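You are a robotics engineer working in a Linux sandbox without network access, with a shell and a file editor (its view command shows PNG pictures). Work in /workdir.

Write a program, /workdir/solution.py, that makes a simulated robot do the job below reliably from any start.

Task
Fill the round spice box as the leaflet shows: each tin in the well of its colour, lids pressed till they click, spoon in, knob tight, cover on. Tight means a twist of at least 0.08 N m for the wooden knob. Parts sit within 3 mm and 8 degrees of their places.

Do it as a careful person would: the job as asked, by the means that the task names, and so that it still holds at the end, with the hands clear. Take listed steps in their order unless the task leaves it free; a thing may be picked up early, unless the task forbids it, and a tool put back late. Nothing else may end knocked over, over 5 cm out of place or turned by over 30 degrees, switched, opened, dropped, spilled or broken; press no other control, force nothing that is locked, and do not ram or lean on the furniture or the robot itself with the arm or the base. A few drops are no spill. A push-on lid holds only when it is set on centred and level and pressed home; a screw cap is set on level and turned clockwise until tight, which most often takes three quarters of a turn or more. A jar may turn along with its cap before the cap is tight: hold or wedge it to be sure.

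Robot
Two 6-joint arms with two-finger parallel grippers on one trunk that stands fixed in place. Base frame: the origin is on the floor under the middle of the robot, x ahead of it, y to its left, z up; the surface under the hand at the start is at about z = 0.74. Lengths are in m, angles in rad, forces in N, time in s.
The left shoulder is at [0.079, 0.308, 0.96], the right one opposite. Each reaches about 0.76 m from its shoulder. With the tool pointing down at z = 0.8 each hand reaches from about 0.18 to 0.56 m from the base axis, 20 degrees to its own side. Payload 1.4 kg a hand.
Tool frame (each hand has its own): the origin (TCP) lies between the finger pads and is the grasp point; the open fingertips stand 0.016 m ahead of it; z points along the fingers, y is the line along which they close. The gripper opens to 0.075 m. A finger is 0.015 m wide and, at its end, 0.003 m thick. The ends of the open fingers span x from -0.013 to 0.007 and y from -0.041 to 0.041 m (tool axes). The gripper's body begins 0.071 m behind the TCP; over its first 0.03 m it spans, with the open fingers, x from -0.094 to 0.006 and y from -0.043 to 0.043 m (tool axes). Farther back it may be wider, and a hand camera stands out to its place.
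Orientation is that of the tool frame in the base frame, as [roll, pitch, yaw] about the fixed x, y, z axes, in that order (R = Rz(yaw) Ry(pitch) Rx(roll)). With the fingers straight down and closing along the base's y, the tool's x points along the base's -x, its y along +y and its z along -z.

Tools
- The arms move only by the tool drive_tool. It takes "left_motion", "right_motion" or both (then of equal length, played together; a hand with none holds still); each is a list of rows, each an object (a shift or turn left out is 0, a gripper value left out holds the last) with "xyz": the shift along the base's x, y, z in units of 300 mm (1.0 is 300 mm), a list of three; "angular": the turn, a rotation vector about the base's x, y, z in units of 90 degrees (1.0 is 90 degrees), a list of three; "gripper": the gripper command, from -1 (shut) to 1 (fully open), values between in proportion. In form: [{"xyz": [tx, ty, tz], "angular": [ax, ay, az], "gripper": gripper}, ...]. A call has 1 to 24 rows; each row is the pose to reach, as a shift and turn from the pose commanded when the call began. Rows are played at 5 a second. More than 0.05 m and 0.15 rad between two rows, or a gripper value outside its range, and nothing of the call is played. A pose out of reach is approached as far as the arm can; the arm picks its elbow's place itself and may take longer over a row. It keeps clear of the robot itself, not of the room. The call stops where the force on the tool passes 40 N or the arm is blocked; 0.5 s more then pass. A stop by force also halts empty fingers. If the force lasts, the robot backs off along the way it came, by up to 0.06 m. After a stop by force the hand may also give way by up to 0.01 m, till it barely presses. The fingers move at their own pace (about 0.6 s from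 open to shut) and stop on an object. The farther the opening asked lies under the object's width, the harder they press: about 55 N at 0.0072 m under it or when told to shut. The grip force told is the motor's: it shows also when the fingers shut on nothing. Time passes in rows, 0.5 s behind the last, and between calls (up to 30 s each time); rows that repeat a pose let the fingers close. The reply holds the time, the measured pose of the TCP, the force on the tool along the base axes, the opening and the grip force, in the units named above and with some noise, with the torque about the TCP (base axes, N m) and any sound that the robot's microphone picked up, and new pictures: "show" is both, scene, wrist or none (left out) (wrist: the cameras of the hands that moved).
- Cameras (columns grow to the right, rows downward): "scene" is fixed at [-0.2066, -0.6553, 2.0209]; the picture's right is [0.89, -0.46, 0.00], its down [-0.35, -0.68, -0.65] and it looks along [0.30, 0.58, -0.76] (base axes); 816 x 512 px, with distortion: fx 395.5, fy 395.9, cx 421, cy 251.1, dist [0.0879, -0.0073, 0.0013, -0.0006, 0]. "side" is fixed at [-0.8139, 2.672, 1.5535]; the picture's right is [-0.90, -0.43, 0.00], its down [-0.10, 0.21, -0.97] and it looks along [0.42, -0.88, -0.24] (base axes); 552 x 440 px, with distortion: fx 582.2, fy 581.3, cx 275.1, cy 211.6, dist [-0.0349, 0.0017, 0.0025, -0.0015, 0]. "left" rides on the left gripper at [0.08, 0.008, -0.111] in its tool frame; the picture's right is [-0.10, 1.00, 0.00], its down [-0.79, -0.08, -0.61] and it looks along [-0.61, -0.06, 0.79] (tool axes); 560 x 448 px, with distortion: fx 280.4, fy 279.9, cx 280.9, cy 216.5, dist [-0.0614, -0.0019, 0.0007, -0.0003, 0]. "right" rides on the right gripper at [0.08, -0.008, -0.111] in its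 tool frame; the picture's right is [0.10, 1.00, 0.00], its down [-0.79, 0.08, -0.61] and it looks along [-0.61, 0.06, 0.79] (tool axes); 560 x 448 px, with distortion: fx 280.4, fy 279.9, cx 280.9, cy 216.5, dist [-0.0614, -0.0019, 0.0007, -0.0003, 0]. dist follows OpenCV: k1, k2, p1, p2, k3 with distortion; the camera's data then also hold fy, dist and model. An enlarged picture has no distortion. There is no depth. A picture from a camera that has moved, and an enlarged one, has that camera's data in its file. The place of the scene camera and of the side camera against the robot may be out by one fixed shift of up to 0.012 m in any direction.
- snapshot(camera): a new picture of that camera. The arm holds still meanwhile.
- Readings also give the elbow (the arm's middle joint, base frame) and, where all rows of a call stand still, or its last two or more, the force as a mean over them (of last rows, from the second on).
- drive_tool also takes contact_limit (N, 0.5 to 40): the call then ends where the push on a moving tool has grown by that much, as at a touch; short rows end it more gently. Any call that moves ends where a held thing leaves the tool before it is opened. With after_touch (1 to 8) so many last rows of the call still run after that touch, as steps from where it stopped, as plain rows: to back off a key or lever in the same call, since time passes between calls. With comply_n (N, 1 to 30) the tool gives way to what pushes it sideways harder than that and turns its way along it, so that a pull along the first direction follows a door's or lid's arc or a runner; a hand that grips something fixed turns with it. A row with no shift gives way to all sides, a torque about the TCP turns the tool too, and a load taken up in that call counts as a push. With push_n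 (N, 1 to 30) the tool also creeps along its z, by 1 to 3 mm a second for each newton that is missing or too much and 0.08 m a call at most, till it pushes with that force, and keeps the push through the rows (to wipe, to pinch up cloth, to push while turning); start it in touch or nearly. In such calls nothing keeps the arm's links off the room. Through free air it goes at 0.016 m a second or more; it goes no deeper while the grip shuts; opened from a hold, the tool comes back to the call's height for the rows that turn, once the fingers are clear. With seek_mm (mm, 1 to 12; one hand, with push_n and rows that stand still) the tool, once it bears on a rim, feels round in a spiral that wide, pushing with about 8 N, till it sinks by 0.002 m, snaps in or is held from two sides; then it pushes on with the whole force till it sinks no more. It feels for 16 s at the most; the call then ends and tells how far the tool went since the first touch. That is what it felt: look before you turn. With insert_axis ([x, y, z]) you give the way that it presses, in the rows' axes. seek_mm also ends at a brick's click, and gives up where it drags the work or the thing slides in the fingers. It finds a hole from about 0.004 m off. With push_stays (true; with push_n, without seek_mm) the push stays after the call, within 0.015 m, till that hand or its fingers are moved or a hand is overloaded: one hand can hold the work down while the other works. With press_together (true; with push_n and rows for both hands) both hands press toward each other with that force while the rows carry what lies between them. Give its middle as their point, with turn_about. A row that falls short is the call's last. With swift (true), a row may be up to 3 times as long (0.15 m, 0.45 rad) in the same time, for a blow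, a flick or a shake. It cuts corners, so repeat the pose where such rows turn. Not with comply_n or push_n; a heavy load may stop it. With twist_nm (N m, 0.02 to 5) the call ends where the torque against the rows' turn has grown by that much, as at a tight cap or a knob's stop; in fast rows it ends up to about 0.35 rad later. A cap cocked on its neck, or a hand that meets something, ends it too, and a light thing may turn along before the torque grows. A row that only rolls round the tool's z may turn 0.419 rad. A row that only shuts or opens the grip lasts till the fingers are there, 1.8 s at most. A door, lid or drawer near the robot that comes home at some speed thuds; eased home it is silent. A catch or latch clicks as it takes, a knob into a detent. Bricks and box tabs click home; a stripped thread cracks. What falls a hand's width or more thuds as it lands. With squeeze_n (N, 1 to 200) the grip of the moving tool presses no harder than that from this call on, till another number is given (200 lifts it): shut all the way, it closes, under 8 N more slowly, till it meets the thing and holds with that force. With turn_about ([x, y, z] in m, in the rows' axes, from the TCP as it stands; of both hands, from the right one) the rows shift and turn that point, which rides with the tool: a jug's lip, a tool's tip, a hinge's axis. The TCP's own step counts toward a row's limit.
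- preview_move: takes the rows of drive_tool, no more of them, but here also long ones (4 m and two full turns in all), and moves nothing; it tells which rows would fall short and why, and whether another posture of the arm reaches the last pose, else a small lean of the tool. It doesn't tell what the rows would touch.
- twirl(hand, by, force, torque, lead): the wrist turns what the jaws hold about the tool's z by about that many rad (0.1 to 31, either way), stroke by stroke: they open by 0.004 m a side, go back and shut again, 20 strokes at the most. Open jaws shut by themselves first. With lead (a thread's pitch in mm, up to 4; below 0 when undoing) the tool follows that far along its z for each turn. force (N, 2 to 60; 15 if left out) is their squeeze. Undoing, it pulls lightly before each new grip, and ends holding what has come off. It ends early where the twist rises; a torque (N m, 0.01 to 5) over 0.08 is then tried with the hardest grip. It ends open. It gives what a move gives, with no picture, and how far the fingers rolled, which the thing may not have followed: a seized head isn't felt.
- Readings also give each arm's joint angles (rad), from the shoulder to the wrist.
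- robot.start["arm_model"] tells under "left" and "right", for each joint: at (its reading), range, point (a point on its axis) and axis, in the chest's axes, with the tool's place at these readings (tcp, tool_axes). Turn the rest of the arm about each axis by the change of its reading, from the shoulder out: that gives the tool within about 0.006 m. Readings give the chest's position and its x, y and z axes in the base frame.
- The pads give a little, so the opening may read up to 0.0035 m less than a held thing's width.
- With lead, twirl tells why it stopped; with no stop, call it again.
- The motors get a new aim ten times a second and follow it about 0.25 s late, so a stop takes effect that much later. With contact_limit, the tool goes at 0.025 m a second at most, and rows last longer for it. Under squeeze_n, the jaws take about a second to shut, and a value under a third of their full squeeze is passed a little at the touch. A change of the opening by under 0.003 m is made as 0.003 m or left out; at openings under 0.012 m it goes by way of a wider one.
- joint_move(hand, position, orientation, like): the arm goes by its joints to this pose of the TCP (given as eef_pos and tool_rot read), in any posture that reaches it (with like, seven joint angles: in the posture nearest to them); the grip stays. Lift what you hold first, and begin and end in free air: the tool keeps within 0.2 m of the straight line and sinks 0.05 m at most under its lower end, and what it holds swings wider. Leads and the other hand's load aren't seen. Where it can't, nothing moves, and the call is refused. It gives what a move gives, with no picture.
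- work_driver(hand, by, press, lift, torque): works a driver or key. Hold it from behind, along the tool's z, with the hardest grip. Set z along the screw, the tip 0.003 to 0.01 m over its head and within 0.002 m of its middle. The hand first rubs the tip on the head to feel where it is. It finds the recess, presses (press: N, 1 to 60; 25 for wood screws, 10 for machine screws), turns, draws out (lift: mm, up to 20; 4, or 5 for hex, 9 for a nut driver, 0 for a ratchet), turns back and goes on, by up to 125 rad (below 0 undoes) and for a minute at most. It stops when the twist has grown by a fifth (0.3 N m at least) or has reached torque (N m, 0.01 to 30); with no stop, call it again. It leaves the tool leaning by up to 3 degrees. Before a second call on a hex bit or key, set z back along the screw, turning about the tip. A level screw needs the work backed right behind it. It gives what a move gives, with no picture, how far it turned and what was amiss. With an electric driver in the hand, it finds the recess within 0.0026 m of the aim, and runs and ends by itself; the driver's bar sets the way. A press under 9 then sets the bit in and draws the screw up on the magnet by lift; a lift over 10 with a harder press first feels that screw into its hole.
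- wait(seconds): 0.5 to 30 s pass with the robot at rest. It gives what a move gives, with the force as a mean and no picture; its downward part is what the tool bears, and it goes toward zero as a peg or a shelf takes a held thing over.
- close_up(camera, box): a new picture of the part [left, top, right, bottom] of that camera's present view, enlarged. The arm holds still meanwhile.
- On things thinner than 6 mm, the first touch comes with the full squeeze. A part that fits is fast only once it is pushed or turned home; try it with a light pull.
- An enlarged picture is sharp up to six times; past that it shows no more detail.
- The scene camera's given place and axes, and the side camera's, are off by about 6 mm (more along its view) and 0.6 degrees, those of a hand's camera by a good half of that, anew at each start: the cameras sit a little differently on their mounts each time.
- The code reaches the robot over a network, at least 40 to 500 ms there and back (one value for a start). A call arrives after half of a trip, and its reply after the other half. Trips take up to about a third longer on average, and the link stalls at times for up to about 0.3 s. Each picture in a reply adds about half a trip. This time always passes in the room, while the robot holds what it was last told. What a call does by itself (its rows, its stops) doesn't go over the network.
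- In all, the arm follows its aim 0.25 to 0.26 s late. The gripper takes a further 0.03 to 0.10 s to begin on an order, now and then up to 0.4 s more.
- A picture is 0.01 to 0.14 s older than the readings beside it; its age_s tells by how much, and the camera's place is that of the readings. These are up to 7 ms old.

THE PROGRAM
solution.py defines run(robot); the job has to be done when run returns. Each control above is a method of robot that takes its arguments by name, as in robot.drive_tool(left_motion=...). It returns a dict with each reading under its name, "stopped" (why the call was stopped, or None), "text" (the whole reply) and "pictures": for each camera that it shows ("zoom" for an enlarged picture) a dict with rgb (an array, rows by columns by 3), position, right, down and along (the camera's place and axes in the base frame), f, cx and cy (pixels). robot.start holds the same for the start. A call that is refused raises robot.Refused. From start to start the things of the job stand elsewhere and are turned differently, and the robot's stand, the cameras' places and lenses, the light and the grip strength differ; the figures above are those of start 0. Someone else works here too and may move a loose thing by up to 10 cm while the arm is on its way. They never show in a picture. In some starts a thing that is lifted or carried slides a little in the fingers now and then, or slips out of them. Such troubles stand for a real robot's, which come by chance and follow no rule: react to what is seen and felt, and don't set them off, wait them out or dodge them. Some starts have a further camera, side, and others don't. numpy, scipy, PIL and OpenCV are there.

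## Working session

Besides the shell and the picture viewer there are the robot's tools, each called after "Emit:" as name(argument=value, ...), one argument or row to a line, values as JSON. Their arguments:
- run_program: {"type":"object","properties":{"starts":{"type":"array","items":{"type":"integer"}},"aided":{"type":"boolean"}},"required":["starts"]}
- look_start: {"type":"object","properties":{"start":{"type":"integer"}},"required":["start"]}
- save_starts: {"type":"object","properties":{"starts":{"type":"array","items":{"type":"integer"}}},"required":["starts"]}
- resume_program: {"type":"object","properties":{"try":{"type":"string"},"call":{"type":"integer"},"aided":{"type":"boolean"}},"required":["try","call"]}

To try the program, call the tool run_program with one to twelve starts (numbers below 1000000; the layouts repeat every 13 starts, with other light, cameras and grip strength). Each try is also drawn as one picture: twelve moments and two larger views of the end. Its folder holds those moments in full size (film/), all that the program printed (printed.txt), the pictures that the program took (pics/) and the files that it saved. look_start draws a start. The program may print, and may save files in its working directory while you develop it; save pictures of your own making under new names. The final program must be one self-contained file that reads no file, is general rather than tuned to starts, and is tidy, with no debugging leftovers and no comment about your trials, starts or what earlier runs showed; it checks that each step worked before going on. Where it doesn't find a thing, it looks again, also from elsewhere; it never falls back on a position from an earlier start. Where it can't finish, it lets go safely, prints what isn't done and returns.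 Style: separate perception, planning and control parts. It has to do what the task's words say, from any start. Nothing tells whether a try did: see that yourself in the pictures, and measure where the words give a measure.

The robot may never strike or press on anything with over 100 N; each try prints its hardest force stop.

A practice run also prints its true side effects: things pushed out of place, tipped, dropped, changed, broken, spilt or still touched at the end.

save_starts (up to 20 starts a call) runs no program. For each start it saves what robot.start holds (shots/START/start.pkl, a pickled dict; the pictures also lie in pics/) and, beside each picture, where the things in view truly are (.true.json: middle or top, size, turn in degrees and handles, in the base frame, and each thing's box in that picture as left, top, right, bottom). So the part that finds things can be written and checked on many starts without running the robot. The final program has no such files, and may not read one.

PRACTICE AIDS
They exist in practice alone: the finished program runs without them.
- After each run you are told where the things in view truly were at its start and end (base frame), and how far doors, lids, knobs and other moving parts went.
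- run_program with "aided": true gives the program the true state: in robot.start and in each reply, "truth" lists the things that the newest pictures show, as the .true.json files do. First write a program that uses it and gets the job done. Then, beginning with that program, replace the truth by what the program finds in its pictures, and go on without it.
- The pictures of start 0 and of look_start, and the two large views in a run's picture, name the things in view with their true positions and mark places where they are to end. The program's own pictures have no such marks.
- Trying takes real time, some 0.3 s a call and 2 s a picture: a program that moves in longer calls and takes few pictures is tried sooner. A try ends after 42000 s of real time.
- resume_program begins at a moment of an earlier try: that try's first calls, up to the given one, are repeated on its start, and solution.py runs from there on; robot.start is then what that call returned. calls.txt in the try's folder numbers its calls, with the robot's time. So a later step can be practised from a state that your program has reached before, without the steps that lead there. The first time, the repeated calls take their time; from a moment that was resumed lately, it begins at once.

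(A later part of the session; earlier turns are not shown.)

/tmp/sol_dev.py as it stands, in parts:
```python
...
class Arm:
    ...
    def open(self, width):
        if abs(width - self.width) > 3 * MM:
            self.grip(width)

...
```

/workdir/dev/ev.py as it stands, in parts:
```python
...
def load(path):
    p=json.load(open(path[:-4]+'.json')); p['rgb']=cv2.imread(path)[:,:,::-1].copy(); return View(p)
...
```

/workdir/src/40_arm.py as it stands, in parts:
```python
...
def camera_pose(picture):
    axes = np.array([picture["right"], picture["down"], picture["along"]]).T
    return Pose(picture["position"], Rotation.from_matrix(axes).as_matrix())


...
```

```bash
cd /workdir && cat > dev/verify.py <<'E'
"""usage: verify.py run:x:y ...  -> per run, the last near view of the box before the knob step, and the last view of all."""
import sys, glob, json, os, cv2, numpy as np
S=400
def crop(p,c):
    d=json.load(open(p[:-4]+'.json')); im=cv2.imread(p)
    R=np.array([d['right'],d['down'],d['along']]); a=np.linspace(0,6.28,40)
    pts=np.vstack([np.c_[c[0]+.095*np.cos(a),c[1]+.095*np.sin(a),np.full(40,z)] for z in (.76,.80)]+[[c[0],c[1],.845]])
    q=(pts-d['position'])@R.T
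    if q[:,2].min()<.02: return None,0,9
    uv=q[:,:2]/q[:,2:]*d['f']+[d['cx'],d['cy']]
    ok=((uv>=0)&(uv<im.shape[1::-1])).all(1).mean()
    lo=np.clip(uv.min(0),0,None).astype(int); hi=np.minimum(uv.max(0),im.shape[1::-1]).astype(int)
    return im[lo[1]:hi[1],lo[0]:hi[0]],ok,np.linalg.norm(np.array(d['position'])-[c[0],c[1],.79])
def fit(im,t):
    k=S/max(im.shape[:2]); im=cv2.resize(im,None,fx=k,fy=k,interpolation=cv2.INTER_AREA)
    im=(255*(im/255.)**.7).astype(np.uint8)
    out=np.zeros((S,S,3),np.uint8); im=im[:S,:S]; out[:im.shape[0],:im.shape[1]]=im
    cv2.putText(out,t,(4,16),0,.5,(0,255,255),1); return out
tiles=[]
for arg in sys.argv[1:]:
    run,x,y=arg.split(':'); c=float(x),float(y)
    pics=sorted(glob.glob(f'runs/{run}/pics/*_zoom.png'))
    info=[crop(p,c) for p in pics]
    near=[ok>.75 and d<.3 for _,ok,d in info]
    i=len(pics)-1
    while info[i][2]<.27: i-=1
    while not near[i]: i-=1
    tiles+=[fit(info[i][0],run+' '+os.path.basename(pics[i])[:3]),fit(info[-1][0],run+' end')]
while len(tiles)%4: tiles.append(np.zeros((S,S,3),np.uint8))
cv2.imwrite('v/a.png',np.vstack([np.hstack(tiles[i:i+4]) for i in range(0,len(tiles),4)]))
E
python dev/verify.py 047_start218:.419:-.042 047_start219:.458:-.053 047_start220:.415:-.099 047_start221:.454:-.009 047_start222:.391:-.058 047_start223:.531:-.094 047_start224:.448:-.088 047_start225:.435:.022; sed -n 220,440p src/50_job.py
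```

```text
        raise Trouble(f"the {thing} does not sit in its place")

    def press(self, arm, forces):
        """Presses the held part down, ever harder until it clicks.  Tells whether it did."""
        for force in forces:
            if "snap" not in arm.heard:
                arm.bear(force, arm.in_hand.p)
                note("pressed", force, arm.heard, arm.readings[f"{arm.hand}_contact_force"])  #D
        return "snap" in arm.heard

    def screw(self, arm, cover, angle, force, parts):
        """Turns the held knob clockwise, bearing down so that the cover stays.  Yields the twist
        after each part of the stroke."""
        stroke = spin(arm.hand, arm.pose, arm.pose.place(arm.in_hand.p), -angle,
                      self.scene.obstacles(cover))
        ends = np.linspace(0, len(stroke) - 1, parts + 1).round().astype(int)
        for first, last in zip(ends, ends[1:]):
            if last > first:
                arm.follow([stroke[first:last + 1]], 0.14, False, force)
                note("screw", force, arm.twist)  #D
                yield arm.twist

    def wind_back(self, arm, knob, cover, grip):
        """Lets go of the knob, turns the open hand back round it, and measures how high it stands."""
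        scene = self.scene
        self.release(arm, 20 * MM)
        tool = Pose(knob.pose.p, turn((arm.pose.yaw + np.pi) * UP)) @ grip.in_hand(KNOB).inverse()
        arm.follow([[arm.pose, *spin(arm.hand, tool, knob.pose.p, 4.5, scene.obstacles(cover))]], 0.14)
        view = arm.look()
        fit = fit_loose(view, KNOB, knob.pose, [], 3 * MM)
        under = max((fit_loose(view, COVER, cover.pose, [knob], k * MM) for k in (1.5, 4, 8)),
                    key=lambda fit: fit.match)
        offset = (under.pose @ KNOB_SEAT).local(fit.pose.p)
        note("knob", view, fit, under, offset / MM)  #D
        if under.match < 0.5:
            scene.lose(cover)
            raise Trouble("the cover is not where it was")
        cover.pose, knob.pose = under.pose, fit.pose
        if fit.match < 0.5 or np.hypot(*offset[:2]) > 7 * MM:
            knob.seat, knob.lost = None, fit.match < 0.5
            raise Trouble("the knob is not on its stud")
        return offset[2]

    # ---- the steps

    def look_round(self):
        self.wells = self.crew.calibrate()
        self.crew.survey()

    def put_tin(self, well):
        box, seat = self.scene.box, WELL_SEATS[well]
        arm = self.fetch(self.find(TIN, self.wells[well]), box.pose @ seat)
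        self.insert(arm, box, seat)

    def put_lid(self, well):
        box, seat = self.scene.box, WELL_SEATS[well] @ LID_SEAT
        lid = self.find(LID)
        self.draw_nearer(lid)
        arm = self.fetch(lid, box.pose @ seat)
        self.line_up(arm, box, seat)
        if not self.press(arm, PRESSES):
            raise Trouble("the lid did not click")
        self.leave_in(arm, box, seat)

    def put_spoon(self):
        scene, box = self.scene, self.scene.box
        if not scene.count(SPOON):
            holder = self.find(HOLDER)
            scene.things.append(Thing(SPOON, holder.pose @ HOLDER_SEAT, seat=holder))
        if not self.crew.search(lambda: scene.of(SPOON)):
            raise Trouble("the spoon is not to be seen")
        arm = self.fetch(scene.of(SPOON)[0], box.pose @ SPOON_SEAT)
        self.insert(arm, box, SPOON_SEAT)

    def put_knob(self):
        scene, cover = self.scene, self.find(COVER)
        if scene.fitted(cover):
            knob, = scene.fitted(cover)
            grip, _ = plan_grip(scene, knob, knob.pose)
            arm = self.crew.arms[grip.hand]
            self.reach(arm, knob, grip.in_hand(KNOB))
            self.close_on(arm, knob)
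        else:
            knob = self.find(KNOB)
            arm = self.fetch(knob, cover.pose @ KNOB_SEAT)
            self.line_up(arm, cover, KNOB_SEAT)
            knob.seat, grip = cover, Grip(arm.hand, np.pi - arm.pose.lean)
        loose, strained, effort, heights = [[0.1], [0.1], [0.1]], 0, 1.0, [8 * MM] * 3
        for _ in range(30):
            twists = []
            for twist, usual in zip(self.screw(arm, cover, 4.5, 7 * effort, 3), loose):
                twists.append(twist)
                strained = strained + 1 if twist > np.median(usual) + TIGHT else 0
                if strained >= 2:
                    break
            heights.append(height := self.wind_back(arm, knob, cover, grip))
            if min(heights[-2:]) > 8.5 * MM:
                knob.seat = None
                raise Trouble("the knob does not catch on its stud")
            stalled = heights[-4] - height < 0.7 * MM
            if strained >= 2 and height < (3 if stalled else 1) * MM:
                return self.crew.back_off(arm)
            if height > 0.5 * MM:
                strained = 0
                for twist, usual in zip(twists, loose):
                    usual.append(twist)
            elif height < -0.2 * MM:
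                effort = min(effort + 0.2, 1.8)
            self.close_on(arm, knob, effort)
        raise Trouble("the knob does not get tight")

    def put_cover(self):
        box, cover = self.scene.box, self.find(COVER)
        arm = self.fetch(cover, box.pose @ COVER_SEAT)
        arm.move(self.line_up(arm, box, COVER_SEAT).raised(-2 * MM), 0.03, free=False)
        self.press(arm, (8, 16))
        next(self.screw(arm, cover, 8 * DEG, 5, 1), None)
        self.leave_in(arm, box, COVER_SEAT)

    # ---- the whole

    def put_down(self, arm):
        self.set_down(arm, resting_place(self.scene, arm.hand, arm.load, arm.in_hand))

    def put_aside(self, arm):
        """Puts the held part where it can be taken again: the spoon goes back into its holder."""
        for holder in self.scene.of(HOLDER):
            if arm.load.shape is SPOON and apart(holder.pose.p, ARM_BASE[arm.hand]) < FARTHEST_GRIP:
                tool = self.tool_for(arm, arm.load, holder.pose @ HOLDER_SEAT, arm.in_hand)
                return self.insert(arm, holder, holder.pose.inverse() @ tool @ arm.in_hand)
        self.put_down(arm)

    def recover(self, stow):
        """Brings the working hand clear after a trouble.  It stows its load that way, or else keeps it."""
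        scene = self.scene
        for arm in self.crew.arms.values():
            if arm in self.crew.parked and arm.load is None:
                continue
            with suppress(*self.troubles):
                arm.bear()
            if arm.load is not None and arm.is_empty:
                scene.move(arm.load, arm.pose @ arm.in_hand)
                scene.lose(arm.load)
                arm.load = None
            elif arm.load is not None and arm.load.seat is not None:
                self.release(arm, REACHING)
            with suppress(*self.troubles):
                self.crew.back_off(arm)
            arm.take_over()
            if arm.load is not None and stow:
                stow(arm)

    def attempt(self, step):
        """Does a step, with further tries if need be.  Tells whether it is done."""
        for stow in (2 * [None, self.put_aside])[:self.patience]:
            try:
                for base in self.scene.things:
                    if base.lost and base.shape in (BOX, COVER):
                        self.crew.relocate(base)
                step()
                checkpoint(self)  #D
                return True
            except self.troubles as trouble:
                print(f"Trouble: {trouble}.")
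                self.patience -= 1
                note("trouble", str(trouble))  #D
            try:
                self.recover(stow)
            except self.troubles as trouble:
                print(f"Trouble while recovering: {trouble}.")
                note("trouble", str(trouble))  #D
        return False

    def stages(self):
        """The steps by name, in stages; within a stage their order is free."""
        return [{"finding the parts": self.look_round},
                {f"the tin of well {well + 1}": partial(self.put_tin, well) for well in FILLING},
                {f"the lid of well {well + 1}": partial(self.put_lid, well) for well in FILLING},
                {"the spoon": self.put_spoon}, {"the knob": self.put_knob}, {"the cover": self.put_cover}]

    def work(self, stages):
        """Does the stages in their order.  Returns the names of the steps that are not done."""
        for k, stage in enumerate(stages):
            for _ in range(2):
                stage = {name: step for name, step in stage.items() if not self.attempt(step)}
            if stage:
                return [name for rest in (stage, *stages[k + 1:]) for name in rest]
        return []

    def clear_hands(self):
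        for stow in self.put_aside, self.put_down, self.put_down:
            try:
                self.recover(stow)
                for arm in self.crew.arms.values():
                    self.crew.park(arm)
                return
            except self.troubles as trouble:
                print(f"Trouble while clearing the hands: {trouble}.")


def run(robot):
    job = Job(robot)
    undone = job.work(job.stages())
    job.clear_hands()
    print(f"Not done: {', '.join(undone)}." if undone else "The spice box is filled and covered.")
```

View /workdir/v/a.png

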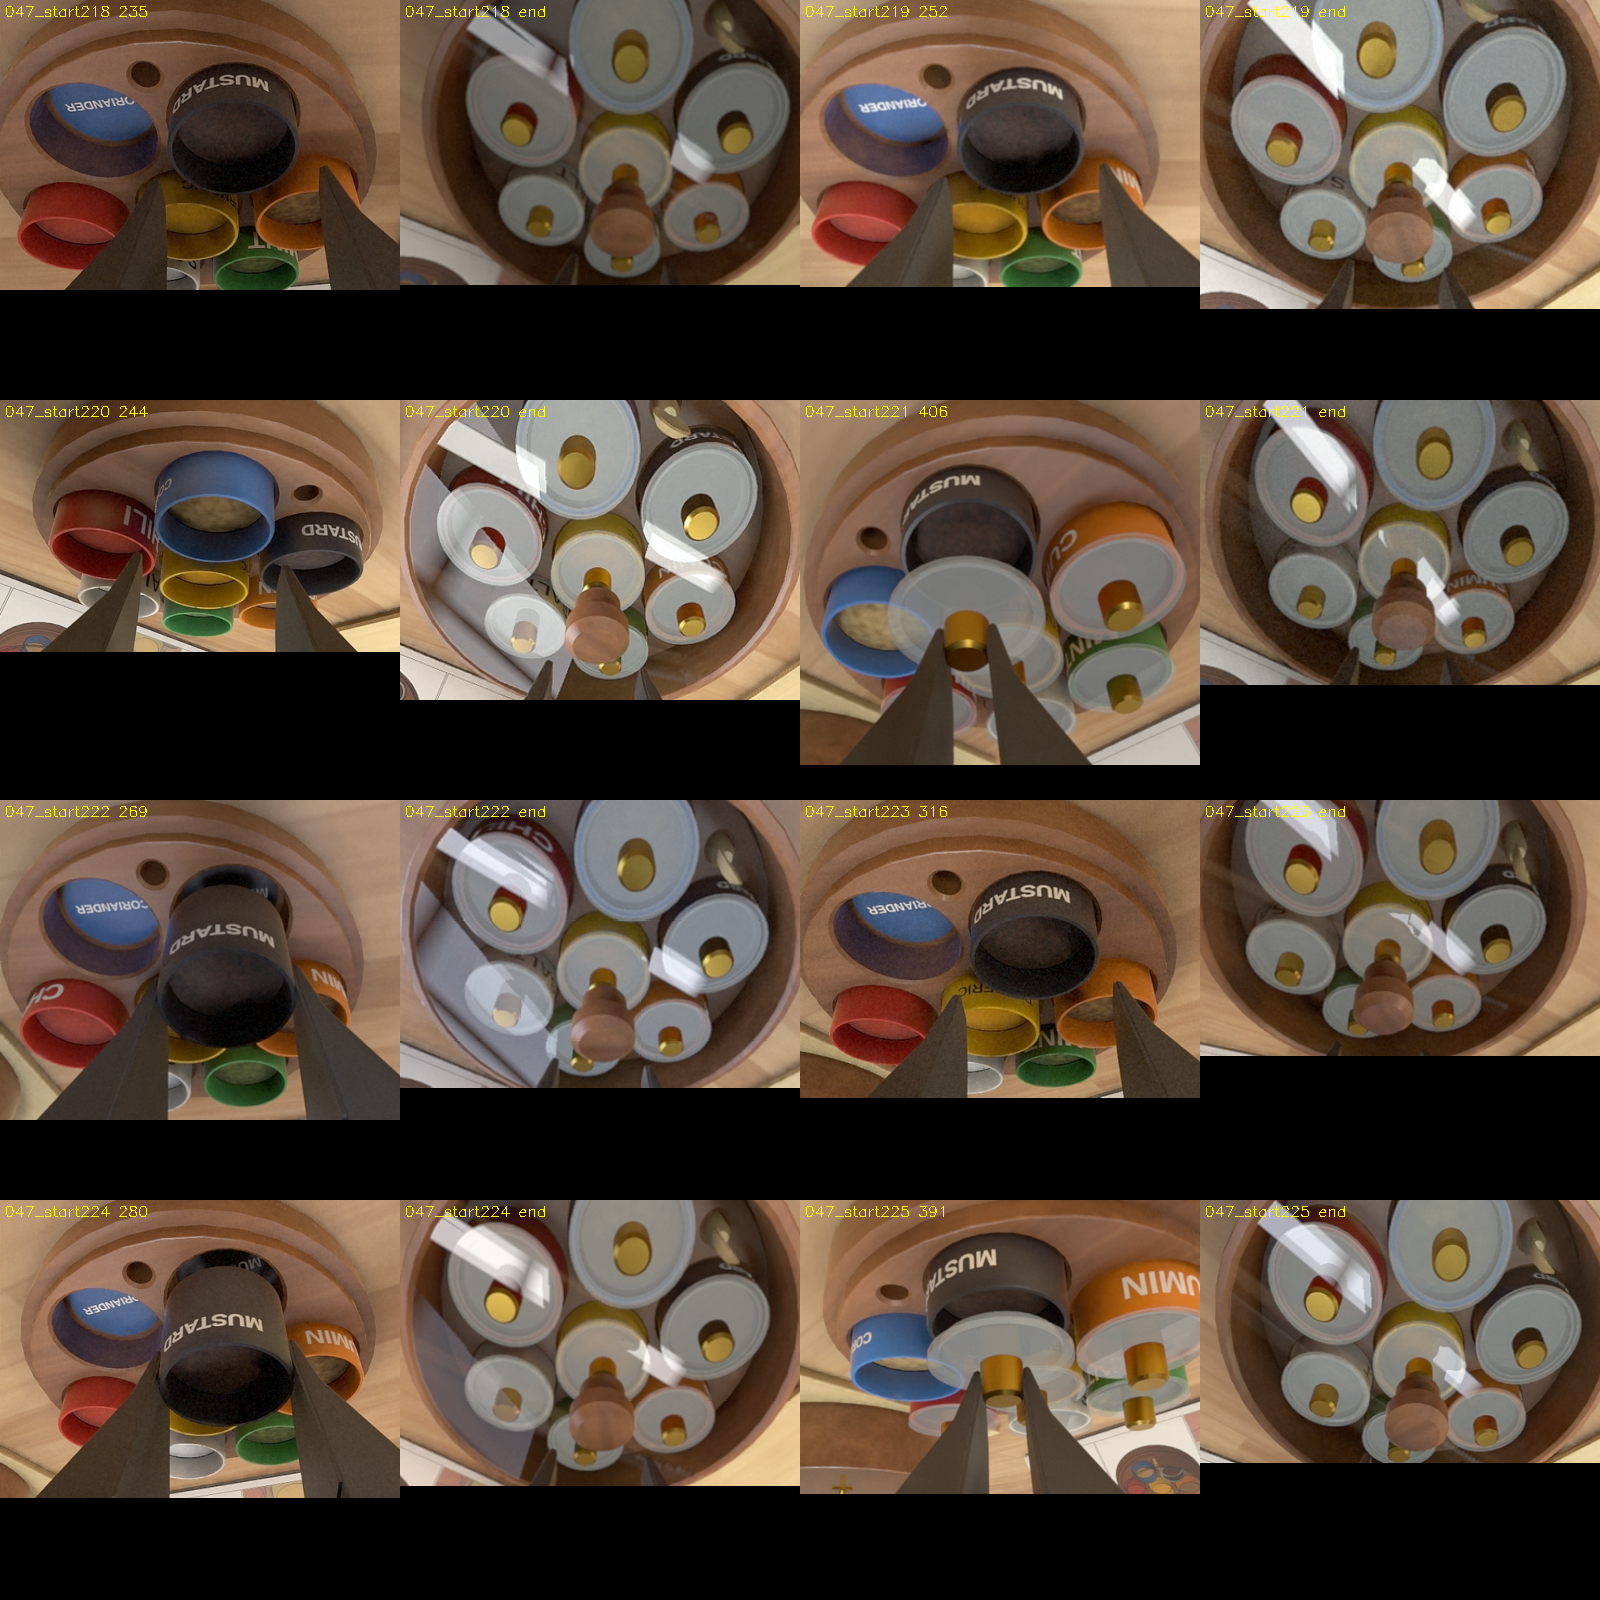

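Emit:
run_program(
  starts=[226,227,228,229,230,231,232,233],
)

```text
start 226: the program ran to its end; ended at 1122 s after 565 calls; force stops 0; side effects: none; picture: runs/048_start226/film.png
truly, at the start (base frame, m): round spice box middle [0.465, 0.038, 0.755], turned -113.0 degrees; turmeric tin middle [0.455, 0.4, 0.765], turned -88.0 degrees; chili tin middle [0.377, 0.397, 0.765], turned -88.0 degrees; salt tin middle [0.498, 0.509, 0.761], turned 126.0 degrees; mint tin middle [0.386, 0.225, 0.765], turned -2.0 degrees; cumin tin middle [0.537, 0.321, 0.765], turned -88.0 degrees; mustard tin middle [0.459, 0.318, 0.765], turned -88.0 degrees; coriander tin middle [0.235, 0.182, 0.761], turned -67.0 degrees; spice spoon middle [0.429, -0.36, 0.777], turned -86.0 degrees; glazed box cover middle [0.46, -0.223, 0.779], turned -86.0 degrees; clear lid middle [0.588, 0.474, 0.753], turned 11.0 degrees; clear lid middle [0.412, 0.566, 0.751], turned -142.0 degrees; clear lid middle [0.3, 0.529, 0.751], turned 143.0 degrees; clear lid middle [0.303, 0.311, 0.755], turned -88.0 degrees; clear lid middle [0.473, 0.237, 0.755], turned -34.0 degrees; clear lid middle [0.261, 0.053, 0.751], turned -148.0 degrees
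truly, at the end (base frame, m): round spice box middle [0.466, 0.038, 0.755], turned -113.0 degrees; turmeric tin middle [0.466, 0.039, 0.767], turned -131.0 degrees; chili tin middle [0.443, -0.015, 0.767], turned -69.0 degrees; salt tin middle [0.501, -0.007, 0.767], turned 23.0 degrees; mint tin middle [0.523, 0.046, 0.767], turned -23.0 degrees; cumin tin middle [0.489, 0.091, 0.767], turned -169.0 degrees; mustard tin middle [0.431, 0.084, 0.767], turned -13.0 degrees; coriander tin middle [0.408, 0.032, 0.767], turned -96.0 degrees; spice spoon middle [0.397, 0.067, 0.775], turned -115.0 degrees; glazed box cover middle [0.467, 0.039, 0.793], turned -159.0 degrees; clear lid middle [0.489, 0.091, 0.794], turned -36.0 degrees; clear lid middle [0.431, 0.084, 0.794], turned 146.0 degrees; clear lid middle [0.443, -0.015, 0.794], turned 50.0 degrees; clear lid middle [0.501, -0.007, 0.794], turned -165.0 degrees; clear lid middle [0.466, 0.039, 0.794], turned -56.0 degrees; clear lid middle [0.523, 0.046, 0.794], turned -109.0 degrees
Trouble: the left arm stopped: stopped in row 6 (left hand): the held thing left the tool; the commanded pose is now the measured one.
The spice box is filled and covered.

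start 227: the program ran to its end; ended at 1231 s after 591 calls; force stops 0; side effects: none; picture: runs/048_start227/film.png
truly, at the start (base frame, m): round spice box middle [0.449, -0.032, 0.755], turned -87.0 degrees; turmeric tin middle [0.458, 0.317, 0.765], turned -90.0 degrees; chili tin middle [0.224, 0.165, 0.761], turned -82.0 degrees; salt tin middle [0.555, 0.271, 0.765], turned -140.0 degrees; mint tin middle [0.252, -0.099, 0.761], turned -31.0 degrees; cumin tin middle [0.558, 0.475, 0.761], turned -137.0 degrees; mustard tin middle [0.458, 0.235, 0.765], turned -90.0 degrees; coriander tin middle [0.536, 0.153, 0.765], turned -90.0 degrees; spice spoon middle [0.424, -0.494, 0.777], turned -87.0 degrees; glazed box cover middle [0.456, -0.357, 0.779], turned -87.0 degrees; clear lid middle [0.38, 0.235, 0.755], turned -90.0 degrees; clear lid middle [0.345, 0.156, 0.755], turned -169.0 degrees; clear lid middle [0.411, 0.388, 0.753], turned 110.0 degrees; clear lid middle [0.302, 0.235, 0.755], turned -90.0 degrees; clear lid middle [0.294, 0.048, 0.751], turned 45.0 degrees; clear lid middle [0.289, -0.412, 0.759], turned 0.0 degrees
truly, at the end (base frame, m): round spice box middle [0.447, -0.033, 0.755], turned -88.0 degrees; turmeric tin middle [0.447, -0.033, 0.767], turned -132.0 degrees; chili tin middle [0.449, -0.091, 0.767], turned -61.0 degrees; salt tin middle [0.498, -0.061, 0.767], turned 167.0 degrees; mint tin middle [0.496, -0.003, 0.767], turned -70.0 degrees; cumin tin middle [0.445, 0.025, 0.767], turned 153.0 degrees; mustard tin middle [0.397, -0.006, 0.767], turned -80.0 degrees; coriander tin middle [0.398, -0.064, 0.767], turned 43.0 degrees; spice spoon middle [0.373, -0.036, 0.775], turned -89.0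 degrees; glazed box cover middle [0.447, -0.034, 0.793], turned -159.0 degrees; clear lid middle [0.398, -0.064, 0.794], turned -131.0 degrees; clear lid middle [0.498, -0.061, 0.794], turned 164.0 degrees; clear lid middle [0.397, -0.006, 0.794], turned 49.0 degrees; clear lid middle [0.445, 0.025, 0.794], turned -109.0 degrees; clear lid middle [0.447, -0.033, 0.794], turned 24.0 degrees; clear lid middle [0.449, -0.091, 0.794], turned 60.0 degrees
Trouble: the right arm stopped: out of reach.
Trouble: the fingers did not close on the lid.
Trouble: the lid is not where it was.
The spice box is filled and covered.

start 228: the program ran to its end; ended at 1080 s after 567 calls; force stops 0; side effects: none; picture: runs/048_start228/film.png
truly, at the start (base frame, m): round spice box middle [0.519, 0.055, 0.755], turned -81.0 degrees; turmeric tin middle [0.508, 0.417, 0.765], turned -90.0 degrees; chili tin middle [0.486, 0.51, 0.761], turned 102.0 degrees; salt tin middle [0.435, 0.429, 0.765], turned -132.0 degrees; mint tin middle [0.337, 0.118, 0.761], turned -152.0 degrees; cumin tin middle [0.594, 0.319, 0.765], turned -161.0 degrees; mustard tin middle [0.508, 0.335, 0.765], turned -90.0 degrees; coriander tin middle [0.731, 0.327, 0.761], turned 152.0 degrees; spice spoon middle [0.479, -0.368, 0.777], turned -89.0 degrees; glazed box cover middle [0.517, -0.232, 0.779], turned -89.0 degrees; clear lid middle [0.371, 0.529, 0.751], turned -24.0 degrees; clear lid middle [0.43, 0.253, 0.755], turned -90.0 degrees; clear lid middle [0.352, 0.417, 0.755], turned -90.0 degrees; clear lid middle [0.506, 0.232, 0.755], turned -81.0 degrees; clear lid middle [0.358, 0.289, 0.755], turned -176.0 degrees; clear lid middle [0.288, -0.023, 0.751],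 turned -37.0 degrees
truly, at the end (base frame, m): round spice box middle [0.519, 0.055, 0.755], turned -81.0 degrees; turmeric tin middle [0.519, 0.054, 0.767], turned -131.0 degrees; chili tin middle [0.529, -0.003, 0.767], turned -20.0 degrees; salt tin middle [0.573, 0.034, 0.767], turned 166.0 degrees; mint tin middle [0.563, 0.091, 0.767], turned -122.0 degrees; cumin tin middle [0.509, 0.112, 0.767], turned 157.0 degrees; mustard tin middle [0.465, 0.075, 0.767], turned -84.0 degrees; coriander tin middle [0.474, 0.018, 0.767], turned 12.0 degrees; glazed box cover middle [0.52, 0.055, 0.793], turned -160.0 degrees; clear lid middle [0.465, 0.075, 0.794], turned -98.0 degrees; clear lid middle [0.563, 0.091, 0.794], turned -98.0 degrees; clear lid middle [0.529, -0.003, 0.794], turned -142.0 degrees; clear lid middle [0.519, 0.054, 0.794], turned -104.0 degrees; clear lid middle [0.509, 0.112, 0.794], turned 162.0 degrees; clear lid middle [0.573, 0.034, 0.794], turned -10.0 degrees; clear lid middle [0.474, 0.018, 0.794], turned 62.0 degrees
Trouble: no room for the left hand with the coriander.
Trouble: the coriander or its seat is out of reach.
The spice box is filled and covered.

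start 229: the program ran to its end; ended at 1073 s after 563 calls; force stops 0; side effects: none; picture: runs/048_start229/film.png
truly, at the start (base frame, m): round spice box middle [0.499, 0.009, 0.755], turned -88.0 degrees; turmeric tin middle [0.508, 0.417, 0.765], turned -90.0 degrees; chili tin middle [0.43, 0.417, 0.765], turned -90.0 degrees; salt tin middle [0.625, 0.527, 0.761], turned -13.0 degrees; mint tin middle [0.342, -0.044, 0.761], turned 168.0 degrees; cumin tin middle [0.585, 0.393, 0.765], turned -15.0 degrees; mustard tin middle [0.508, 0.335, 0.765], turned -90.0 degrees; coriander tin middle [0.548, 0.533, 0.761], turned -172.0 degrees; spice spoon middle [0.491, -0.374, 0.777], turned -91.0 degrees; glazed box cover middle [0.532, -0.239, 0.779], turned -91.0 degrees; clear lid middle [0.78, 0.317, 0.751], turned 0.0 degrees; clear lid middle [0.698, 0.299, 0.751], turned 47.0 degrees; clear lid middle [0.359, 0.488, 0.753], turned 155.0 degrees; clear lid middle [0.319, 0.078, 0.751], turned -36.0 degrees; clear lid middle [0.415, 0.26, 0.755], turned -62.0 degrees; clear lid middle [0.489, -0.504, 0.751], turned -117.0 degrees
truly, at the end (base frame, m): round spice box middle [0.499, 0.009, 0.755], turned -88.0 degrees; turmeric tin middle [0.499, 0.009, 0.767], turned -145.0 degrees; chili tin middle [0.502, -0.049, 0.767], turned 150.0 degrees; salt tin middle [0.55, -0.018, 0.767], turned -92.0 degrees; mint tin middle [0.548, 0.04, 0.767], turned -148.0 degrees; cumin tin middle [0.497, 0.067, 0.767], turned -81.0 degrees; mustard tin middle [0.448, 0.036, 0.767], turned -101.0 degrees; coriander tin middle [0.45, -0.022, 0.767], turned 141.0 degrees; spice spoon middle [0.425, 0.007, 0.775], turned -88.0 degrees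; glazed box cover middle [0.498, 0.01, 0.793], turned -174.0 degrees; clear lid middle [0.502, -0.049, 0.794], turned -37.0 degrees; clear lid middle [0.497, 0.067, 0.794], turned 15.0 degrees; clear lid middle [0.448, 0.036, 0.794], turned 75.0 degrees; clear lid middle [0.499, 0.009, 0.794], turned -24.0 degrees; clear lid middle [0.548, 0.04, 0.794], turned -77.0 degrees; clear lid middle [0.45, -0.022, 0.794], turned -66.0 degrees
The spice box is filled and covered.

start 230: the program ran to its end; ended at 1123 s after 559 calls; force stops 0; side effects: none; picture: runs/048_start230/film.png
truly, at the start (base frame, m): round spice box middle [0.482, 0.093, 0.755], turned -93.0 degrees; turmeric tin middle [0.508, 0.467, 0.765], turned -90.0 degrees; chili tin middle [0.654, 0.575, 0.761], turned -132.0 degrees; salt tin middle [0.58, 0.414, 0.765], turned -113.0 degrees; mint tin middle [0.421, 0.471, 0.765], turned -8.0 degrees; cumin tin middle [0.736, 0.34, 0.761], turned -4.0 degrees; mustard tin middle [0.508, 0.385, 0.765], turned -90.0 degrees; coriander tin middle [0.6, 0.284, 0.765], turned 27.0 degrees; spice spoon middle [0.489, -0.33, 0.777], turned -90.0 degrees; glazed box cover middle [0.483, -0.156, 0.779], turned 170.0 degrees; clear lid middle [0.393, 0.315, 0.755], turned -18.0 degrees; clear lid middle [0.509, 0.295, 0.755], turned 116.0 degrees; clear lid middle [0.504, 0.58, 0.751], turned 12.0 degrees; clear lid middle [0.352, 0.385, 0.755], turned -90.0 degrees; clear lid middle [0.33, 0.224, 0.751], turned -76.0 degrees; clear lid middle [0.305, -0.233, 0.759], turned 24.0 degrees
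truly, at the end (base frame, m): round spice box middle [0.482, 0.093, 0.755], turned -93.0 degrees; turmeric tin middle [0.482, 0.093, 0.767], turned -136.0 degrees; chili tin middle [0.479, 0.034, 0.767], turned 99.0 degrees; salt tin middle [0.53, 0.062, 0.767], turned -165.0 degrees; mint tin middle [0.533, 0.119, 0.767], turned -50.0 degrees; cumin tin middle [0.484, 0.151, 0.767], turned -25.0 degrees; mustard tin middle [0.433, 0.125, 0.767], turned -104.0 degrees; coriander tin middle [0.431, 0.067, 0.767], turned -4.0 degrees; glazed box cover middle [0.483, 0.093, 0.793], turned 78.0 degrees; clear lid middle [0.484, 0.151, 0.794], turned -40.0 degrees; clear lid middle [0.533, 0.119, 0.794], turned 93.0 degrees; clear lid middle [0.431, 0.067, 0.794], turned -48.0 degrees; clear lid middle [0.479, 0.034, 0.794], turned -140.0 degrees; clear lid middle [0.53, 0.062, 0.794], turned -88.0 degrees; clear lid middle [0.433, 0.125, 0.794], turned 73.0 degrees; clear lid middle [0.482, 0.093, 0.794], turned 100.0 degrees
Trouble: the mint is not where it was.
The spice box is filled and covered.

start 231: the program ran to its end; ended at 1069 s after 560 calls; force stops 0; side effects: none; picture: runs/048_start231/film.png
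truly, at the start (base frame, m): round spice box middle [0.419, -0.042, 0.755], turned -84.0 degrees; turmeric tin middle [0.408, 0.317, 0.765], turned -90.0 degrees; chili tin middle [0.583, 0.482, 0.761], turned 131.0 degrees; salt tin middle [0.683, 0.271, 0.761], turned -70.0 degrees; mint tin middle [0.222, -0.125, 0.761], turned 143.0 degrees; cumin tin middle [0.325, 0.305, 0.765], turned 123.0 degrees; mustard tin middle [0.408, 0.235, 0.765], turned -90.0 degrees; coriander tin middle [0.479, 0.162, 0.765], turned -18.0 degrees; spice spoon middle [0.372, -0.497, 0.777], turned -92.0 degrees; glazed box cover middle [0.418, -0.364, 0.779], turned -92.0 degrees; clear lid middle [0.455, 0.459, 0.751], turned -72.0 degrees; clear lid middle [0.317, 0.47, 0.751], turned 28.0 degrees; clear lid middle [0.336, 0.165, 0.755], turned 120.0 degrees; clear lid middle [0.208, -0.002, 0.751], turned -77.0 degrees; clear lid middle [0.253, 0.188, 0.755], turned -76.0 degrees; clear lid middle [0.191, -0.218, 0.751], turned 74.0 degrees
truly, at the end (base frame, m): round spice box middle [0.419, -0.042, 0.755], turned -84.0 degrees; turmeric tin middle [0.419, -0.042, 0.767], turned -136.0 degrees; chili tin middle [0.425, -0.1, 0.767], turned 8.0 degrees; salt tin middle [0.472, -0.066, 0.767], turned -114.0 degrees; mint tin middle [0.465, -0.007, 0.767], turned -119.0 degrees; cumin tin middle [0.412, 0.016, 0.767], turned 72.0 degrees; mustard tin middle [0.366, -0.019, 0.767], turned -74.0 degrees; coriander tin middle [0.372, -0.076, 0.767], turned -142.0 degrees; spice spoon middle [0.344, -0.051, 0.775], turned -84.0 degrees; glazed box cover middle [0.419, -0.042, 0.793], turned -146.0 degrees; clear lid middle [0.425, -0.1, 0.794], turned -146.0 degrees;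 clear lid middle [0.366, -0.019, 0.794], turned -44.0 degrees; clear lid middle [0.465, -0.007, 0.794], turned 115.0 degrees; clear lid middle [0.419, -0.042, 0.794], turned -20.0 degrees; clear lid middle [0.472, -0.066, 0.794], turned -122.0 degrees; clear lid middle [0.412, 0.016, 0.794], turned -150.0 degrees
The spice box is filled and covered.

start 232: the program ran to its end; ended at 1567 s after 690 calls; force stops 0; side effects: none; picture: runs/048_start232/film.png
truly, at the start (base frame, m): round spice box middle [0.457, -0.053, 0.755], turned -81.0 degrees; turmeric tin middle [0.458, 0.367, 0.765], turned -90.0 degrees; chili tin middle [0.378, 0.461, 0.761], turned -118.0 degrees; salt tin middle [0.497, 0.445, 0.761], turned 9.0 degrees; mint tin middle [0.701, 0.247, 0.761], turned -121.0 degrees; cumin tin middle [0.536, 0.285, 0.765], turned -90.0 degrees; mustard tin middle [0.458, 0.285, 0.765], turned -90.0 degrees; coriander tin middle [0.378, 0.364, 0.765], turned -161.0 degrees; spice spoon middle [0.414, -0.43, 0.777], turned -94.0 degrees; glazed box cover middle [0.463, -0.298, 0.779], turned -94.0 degrees; clear lid middle [0.383, 0.26, 0.755], turned 3.0 degrees; clear lid middle [0.452, 0.183, 0.755], turned -22.0 degrees; clear lid middle [0.232, 0.386, 0.753], turned -132.0 degrees; clear lid middle [0.342, 0.183, 0.755], turned -99.0 degrees; clear lid middle [0.295, 0.075, 0.751], turned -41.0 degrees; clear lid middle [0.349, -0.436, 0.759], turned 172.0 degrees
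truly, at the end (base frame, m): round spice box middle [0.457, -0.054, 0.755], turned -81.0 degrees; turmeric tin middle [0.457, -0.055, 0.767], turned -140.0 degrees; chili tin middle [0.466, -0.111, 0.767], turned 121.0 degrees; salt tin middle [0.511, -0.076, 0.767], turned -54.0 degrees; mint tin middle [0.502, -0.017, 0.767], turned -132.0 degrees; cumin tin middle [0.447, 0.003, 0.767], turned -142.0 degrees; mustard tin middle [0.403, -0.034, 0.767], turned 101.0 degrees; coriander tin middle [0.412, -0.09, 0.767], turned 120.0 degrees; spice spoon middle [0.382, -0.066, 0.775], turned -80.0 degrees; glazed box cover middle [0.457, -0.054, 0.793], turned -177.0 degrees; clear lid middle [0.447, 0.003, 0.794], turned -26.0 degrees; clear lid middle [0.502, -0.017, 0.794], turned -51.0 degrees; clear lid middle [0.412, -0.09, 0.794], turned -104.0 degrees; clear lid middle [0.511, -0.076, 0.794], turned -134.0 degrees; clear lid middle [0.457, -0.055, 0.794], turned -71.0 degrees; clear lid middle [0.403, -0.034, 0.794], turned -126.0 degrees
Trouble: the left arm stopped: stopped in row 5 (left hand): the held thing left the tool; the commanded pose is now the measured one.
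The spice box is filled and covered.

start 233: the program ran to its end; ended at 996 s after 496 calls; force stops 0; side effects: none; picture: runs/048_start233/film.png
truly, at the start (base frame, m): round spice box middle [0.415, -0.099, 0.755], turned -84.0 degrees; turmeric tin middle [0.408, 0.317, 0.765], turned -90.0 degrees; chili tin middle [0.33, 0.317, 0.765], turned -90.0 degrees; salt tin middle [0.486, 0.24, 0.765], turned -74.0 degrees; mint tin middle [0.62, 0.424, 0.761], turned -161.0 degrees; cumin tin middle [0.425, 0.438, 0.761], turned 14.0 degrees; mustard tin middle [0.408, 0.235, 0.765], turned -90.0 degrees; coriander tin middle [0.368, 0.158, 0.765], turned 61.0 degrees; spice spoon middle [0.388, -0.461, 0.777], turned -90.0 degrees; glazed box cover middle [0.427, -0.326, 0.779], turned -90.0 degrees; clear lid middle [0.324, 0.478, 0.751], turned -134.0 degrees; clear lid middle [0.309, 0.047, 0.751], turned 0.0 degrees; clear lid middle [0.239, 0.223, 0.755], turned 80.0 degrees; clear lid middle [0.221, 0.031, 0.751], turned -61.0 degrees; clear lid middle [0.323, 0.234, 0.755], turned -171.0 degrees; clear lid middle [0.331, -0.504, 0.756], turned 112.0 degrees
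truly, at the end (base frame, m): round spice box middle [0.416, -0.098, 0.755], turned -84.0 degrees; turmeric tin middle [0.416, -0.099, 0.767], turned -137.0 degrees; chili tin middle [0.423, -0.157, 0.767], turned 118.0 degrees; salt tin middle [0.47, -0.122, 0.767], turned -106.0 degrees; mint tin middle [0.462, -0.064, 0.767], turned -173.0 degrees; cumin tin middle [0.409, -0.041, 0.767], turned -60.0 degrees; mustard tin middle [0.363, -0.075, 0.767], turned -77.0 degrees; coriander tin middle [0.369, -0.134, 0.767], turned 39.0 degrees; spice spoon middle [0.341, -0.106, 0.775], turned -83.0 degrees; glazed box cover middle [0.417, -0.098, 0.793], turned 172.0 degrees; clear lid middle [0.369, -0.134, 0.794], turned 133.0 degrees; clear lid middle [0.416, -0.099, 0.794], turned -19.0 degrees; clear lid middle [0.409, -0.041, 0.794], turned 39.0 degrees; clear lid middle [0.462, -0.064, 0.794], turned -174.0 degrees; clear lid middle [0.47, -0.122, 0.794], turned 146.0 degrees; clear lid middle [0.423, -0.157, 0.794], turned 169.0 degrees
The spice box is filled and covered.
```

```bash
cd /workdir && python - <<'E'
import glob,cv2,numpy as np
tiles=[]
for s in range(226,234):
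    p=sorted(glob.glob(f'runs/048_start{s}/pics/*_zoom.png'))[-1]
    im=cv2.imread(p); k=480/im.shape[1]; im=cv2.resize(im,None,fx=k,fy=k)
    im=(255*(im/255.)**.7).astype(np.uint8)
    o=np.zeros((420,480,3),np.uint8); im=im[:420,:480]; o[:im.shape[0],:im.shape[1]]=im
    cv2.putText(o,str(s),(4,20),0,.7,(0,255,255),2); tiles.append(o)
cv2.imwrite('v/b.png',np.vstack([np.hstack(tiles[:4]),np.hstack(tiles[4:])]))
E
for s in 047_start223 048_start226 048_start227 048_start228 048_start232; do echo $s; cat runs/$s/printed.txt; done; head -3 runs/048_start232/calls.txt; grep -v "^[0-9]* [0-9.]* s [a-z_]*$" runs/048_start232/calls.txt | head
```

```text
047_start223
Trouble: the salt is not where it was.
Trouble: the left arm stopped: stopped in row 12 (left hand): the held thing left the tool; the commanded pose is now the measured one.
The spice box is filled and covered.
048_start226
Trouble: the left arm stopped: stopped in row 6 (left hand): the held thing left the tool; the commanded pose is now the measured one.
The spice box is filled and covered.
048_start227
Trouble: the right arm stopped: out of reach.
Trouble: the fingers did not close on the lid.
Trouble: the lid is not where it was.
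The spice box is filled and covered.
048_start228
Trouble: no room for the left hand with the coriander.
Trouble: the coriander or its seat is out of reach.
The spice box is filled and covered.
048_start232
Trouble: the left arm stopped: stopped in row 5 (left hand): the held thing left the tool; the commanded pose is now the measured one.
The spice box is filled and covered.
1 1.4 s joint_move
2 4.2 s drive_tool
3 5.3 s joint_move
```

View /workdir/v/b.png

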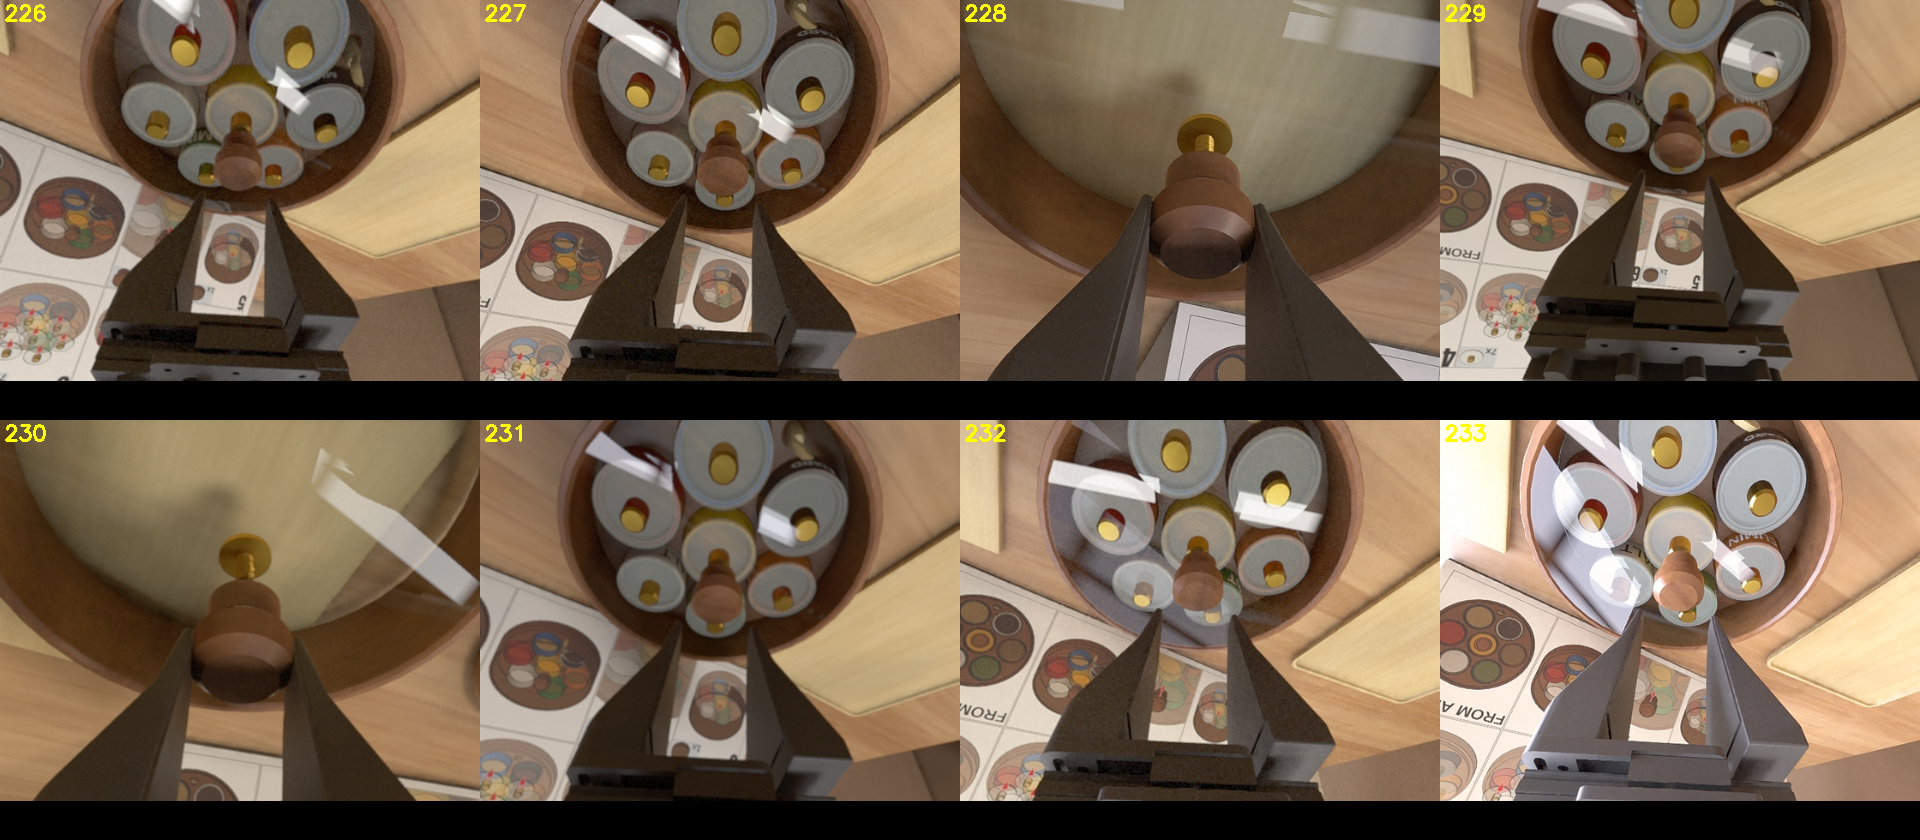

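```bash
cd /workdir && python - <<'E'
import glob,cv2,numpy as np,json,os
tiles=[]
def tile(p,t):
    im=cv2.imread(p); k=480/im.shape[1]; im=cv2.resize(im,None,fx=k,fy=k)
    im=(255*(im/255.)**.7).astype(np.uint8)
    o=np.zeros((390,480,3),np.uint8); im=im[:390,:480]; o[:im.shape[0],:im.shape[1]]=im
    cv2.putText(o,t+' '+os.path.basename(p)[:-4],(4,20),0,.7,(0,255,255),2); return o
for s,c in ((228,(.519,.055)),(230,(.482,.093))):
    ps=sorted(glob.glob(f'runs/048_start{s}/pics/*.png'))
    z=max(i for i,p in enumerate(ps) if 'zoom' in p)
    def near(p):
        d=json.load(open(p[:-4]+'.json')); return np.linalg.norm(np.array(d['position'])-[c[0]-.075,c[1],.79])<.17 
    i=z
    while not near(ps[i]): i-=1
    tiles+=[tile(ps[i],str(s)),tile(ps[i+1],str(s)),tile(ps[-4],str(s)),tile(ps[-1],str(s))]
cv2.imwrite('v/b.png',np.vstack([np.hstack(tiles[:4]),np.hstack(tiles[4:])]))
E
```

```text
(no output)
```

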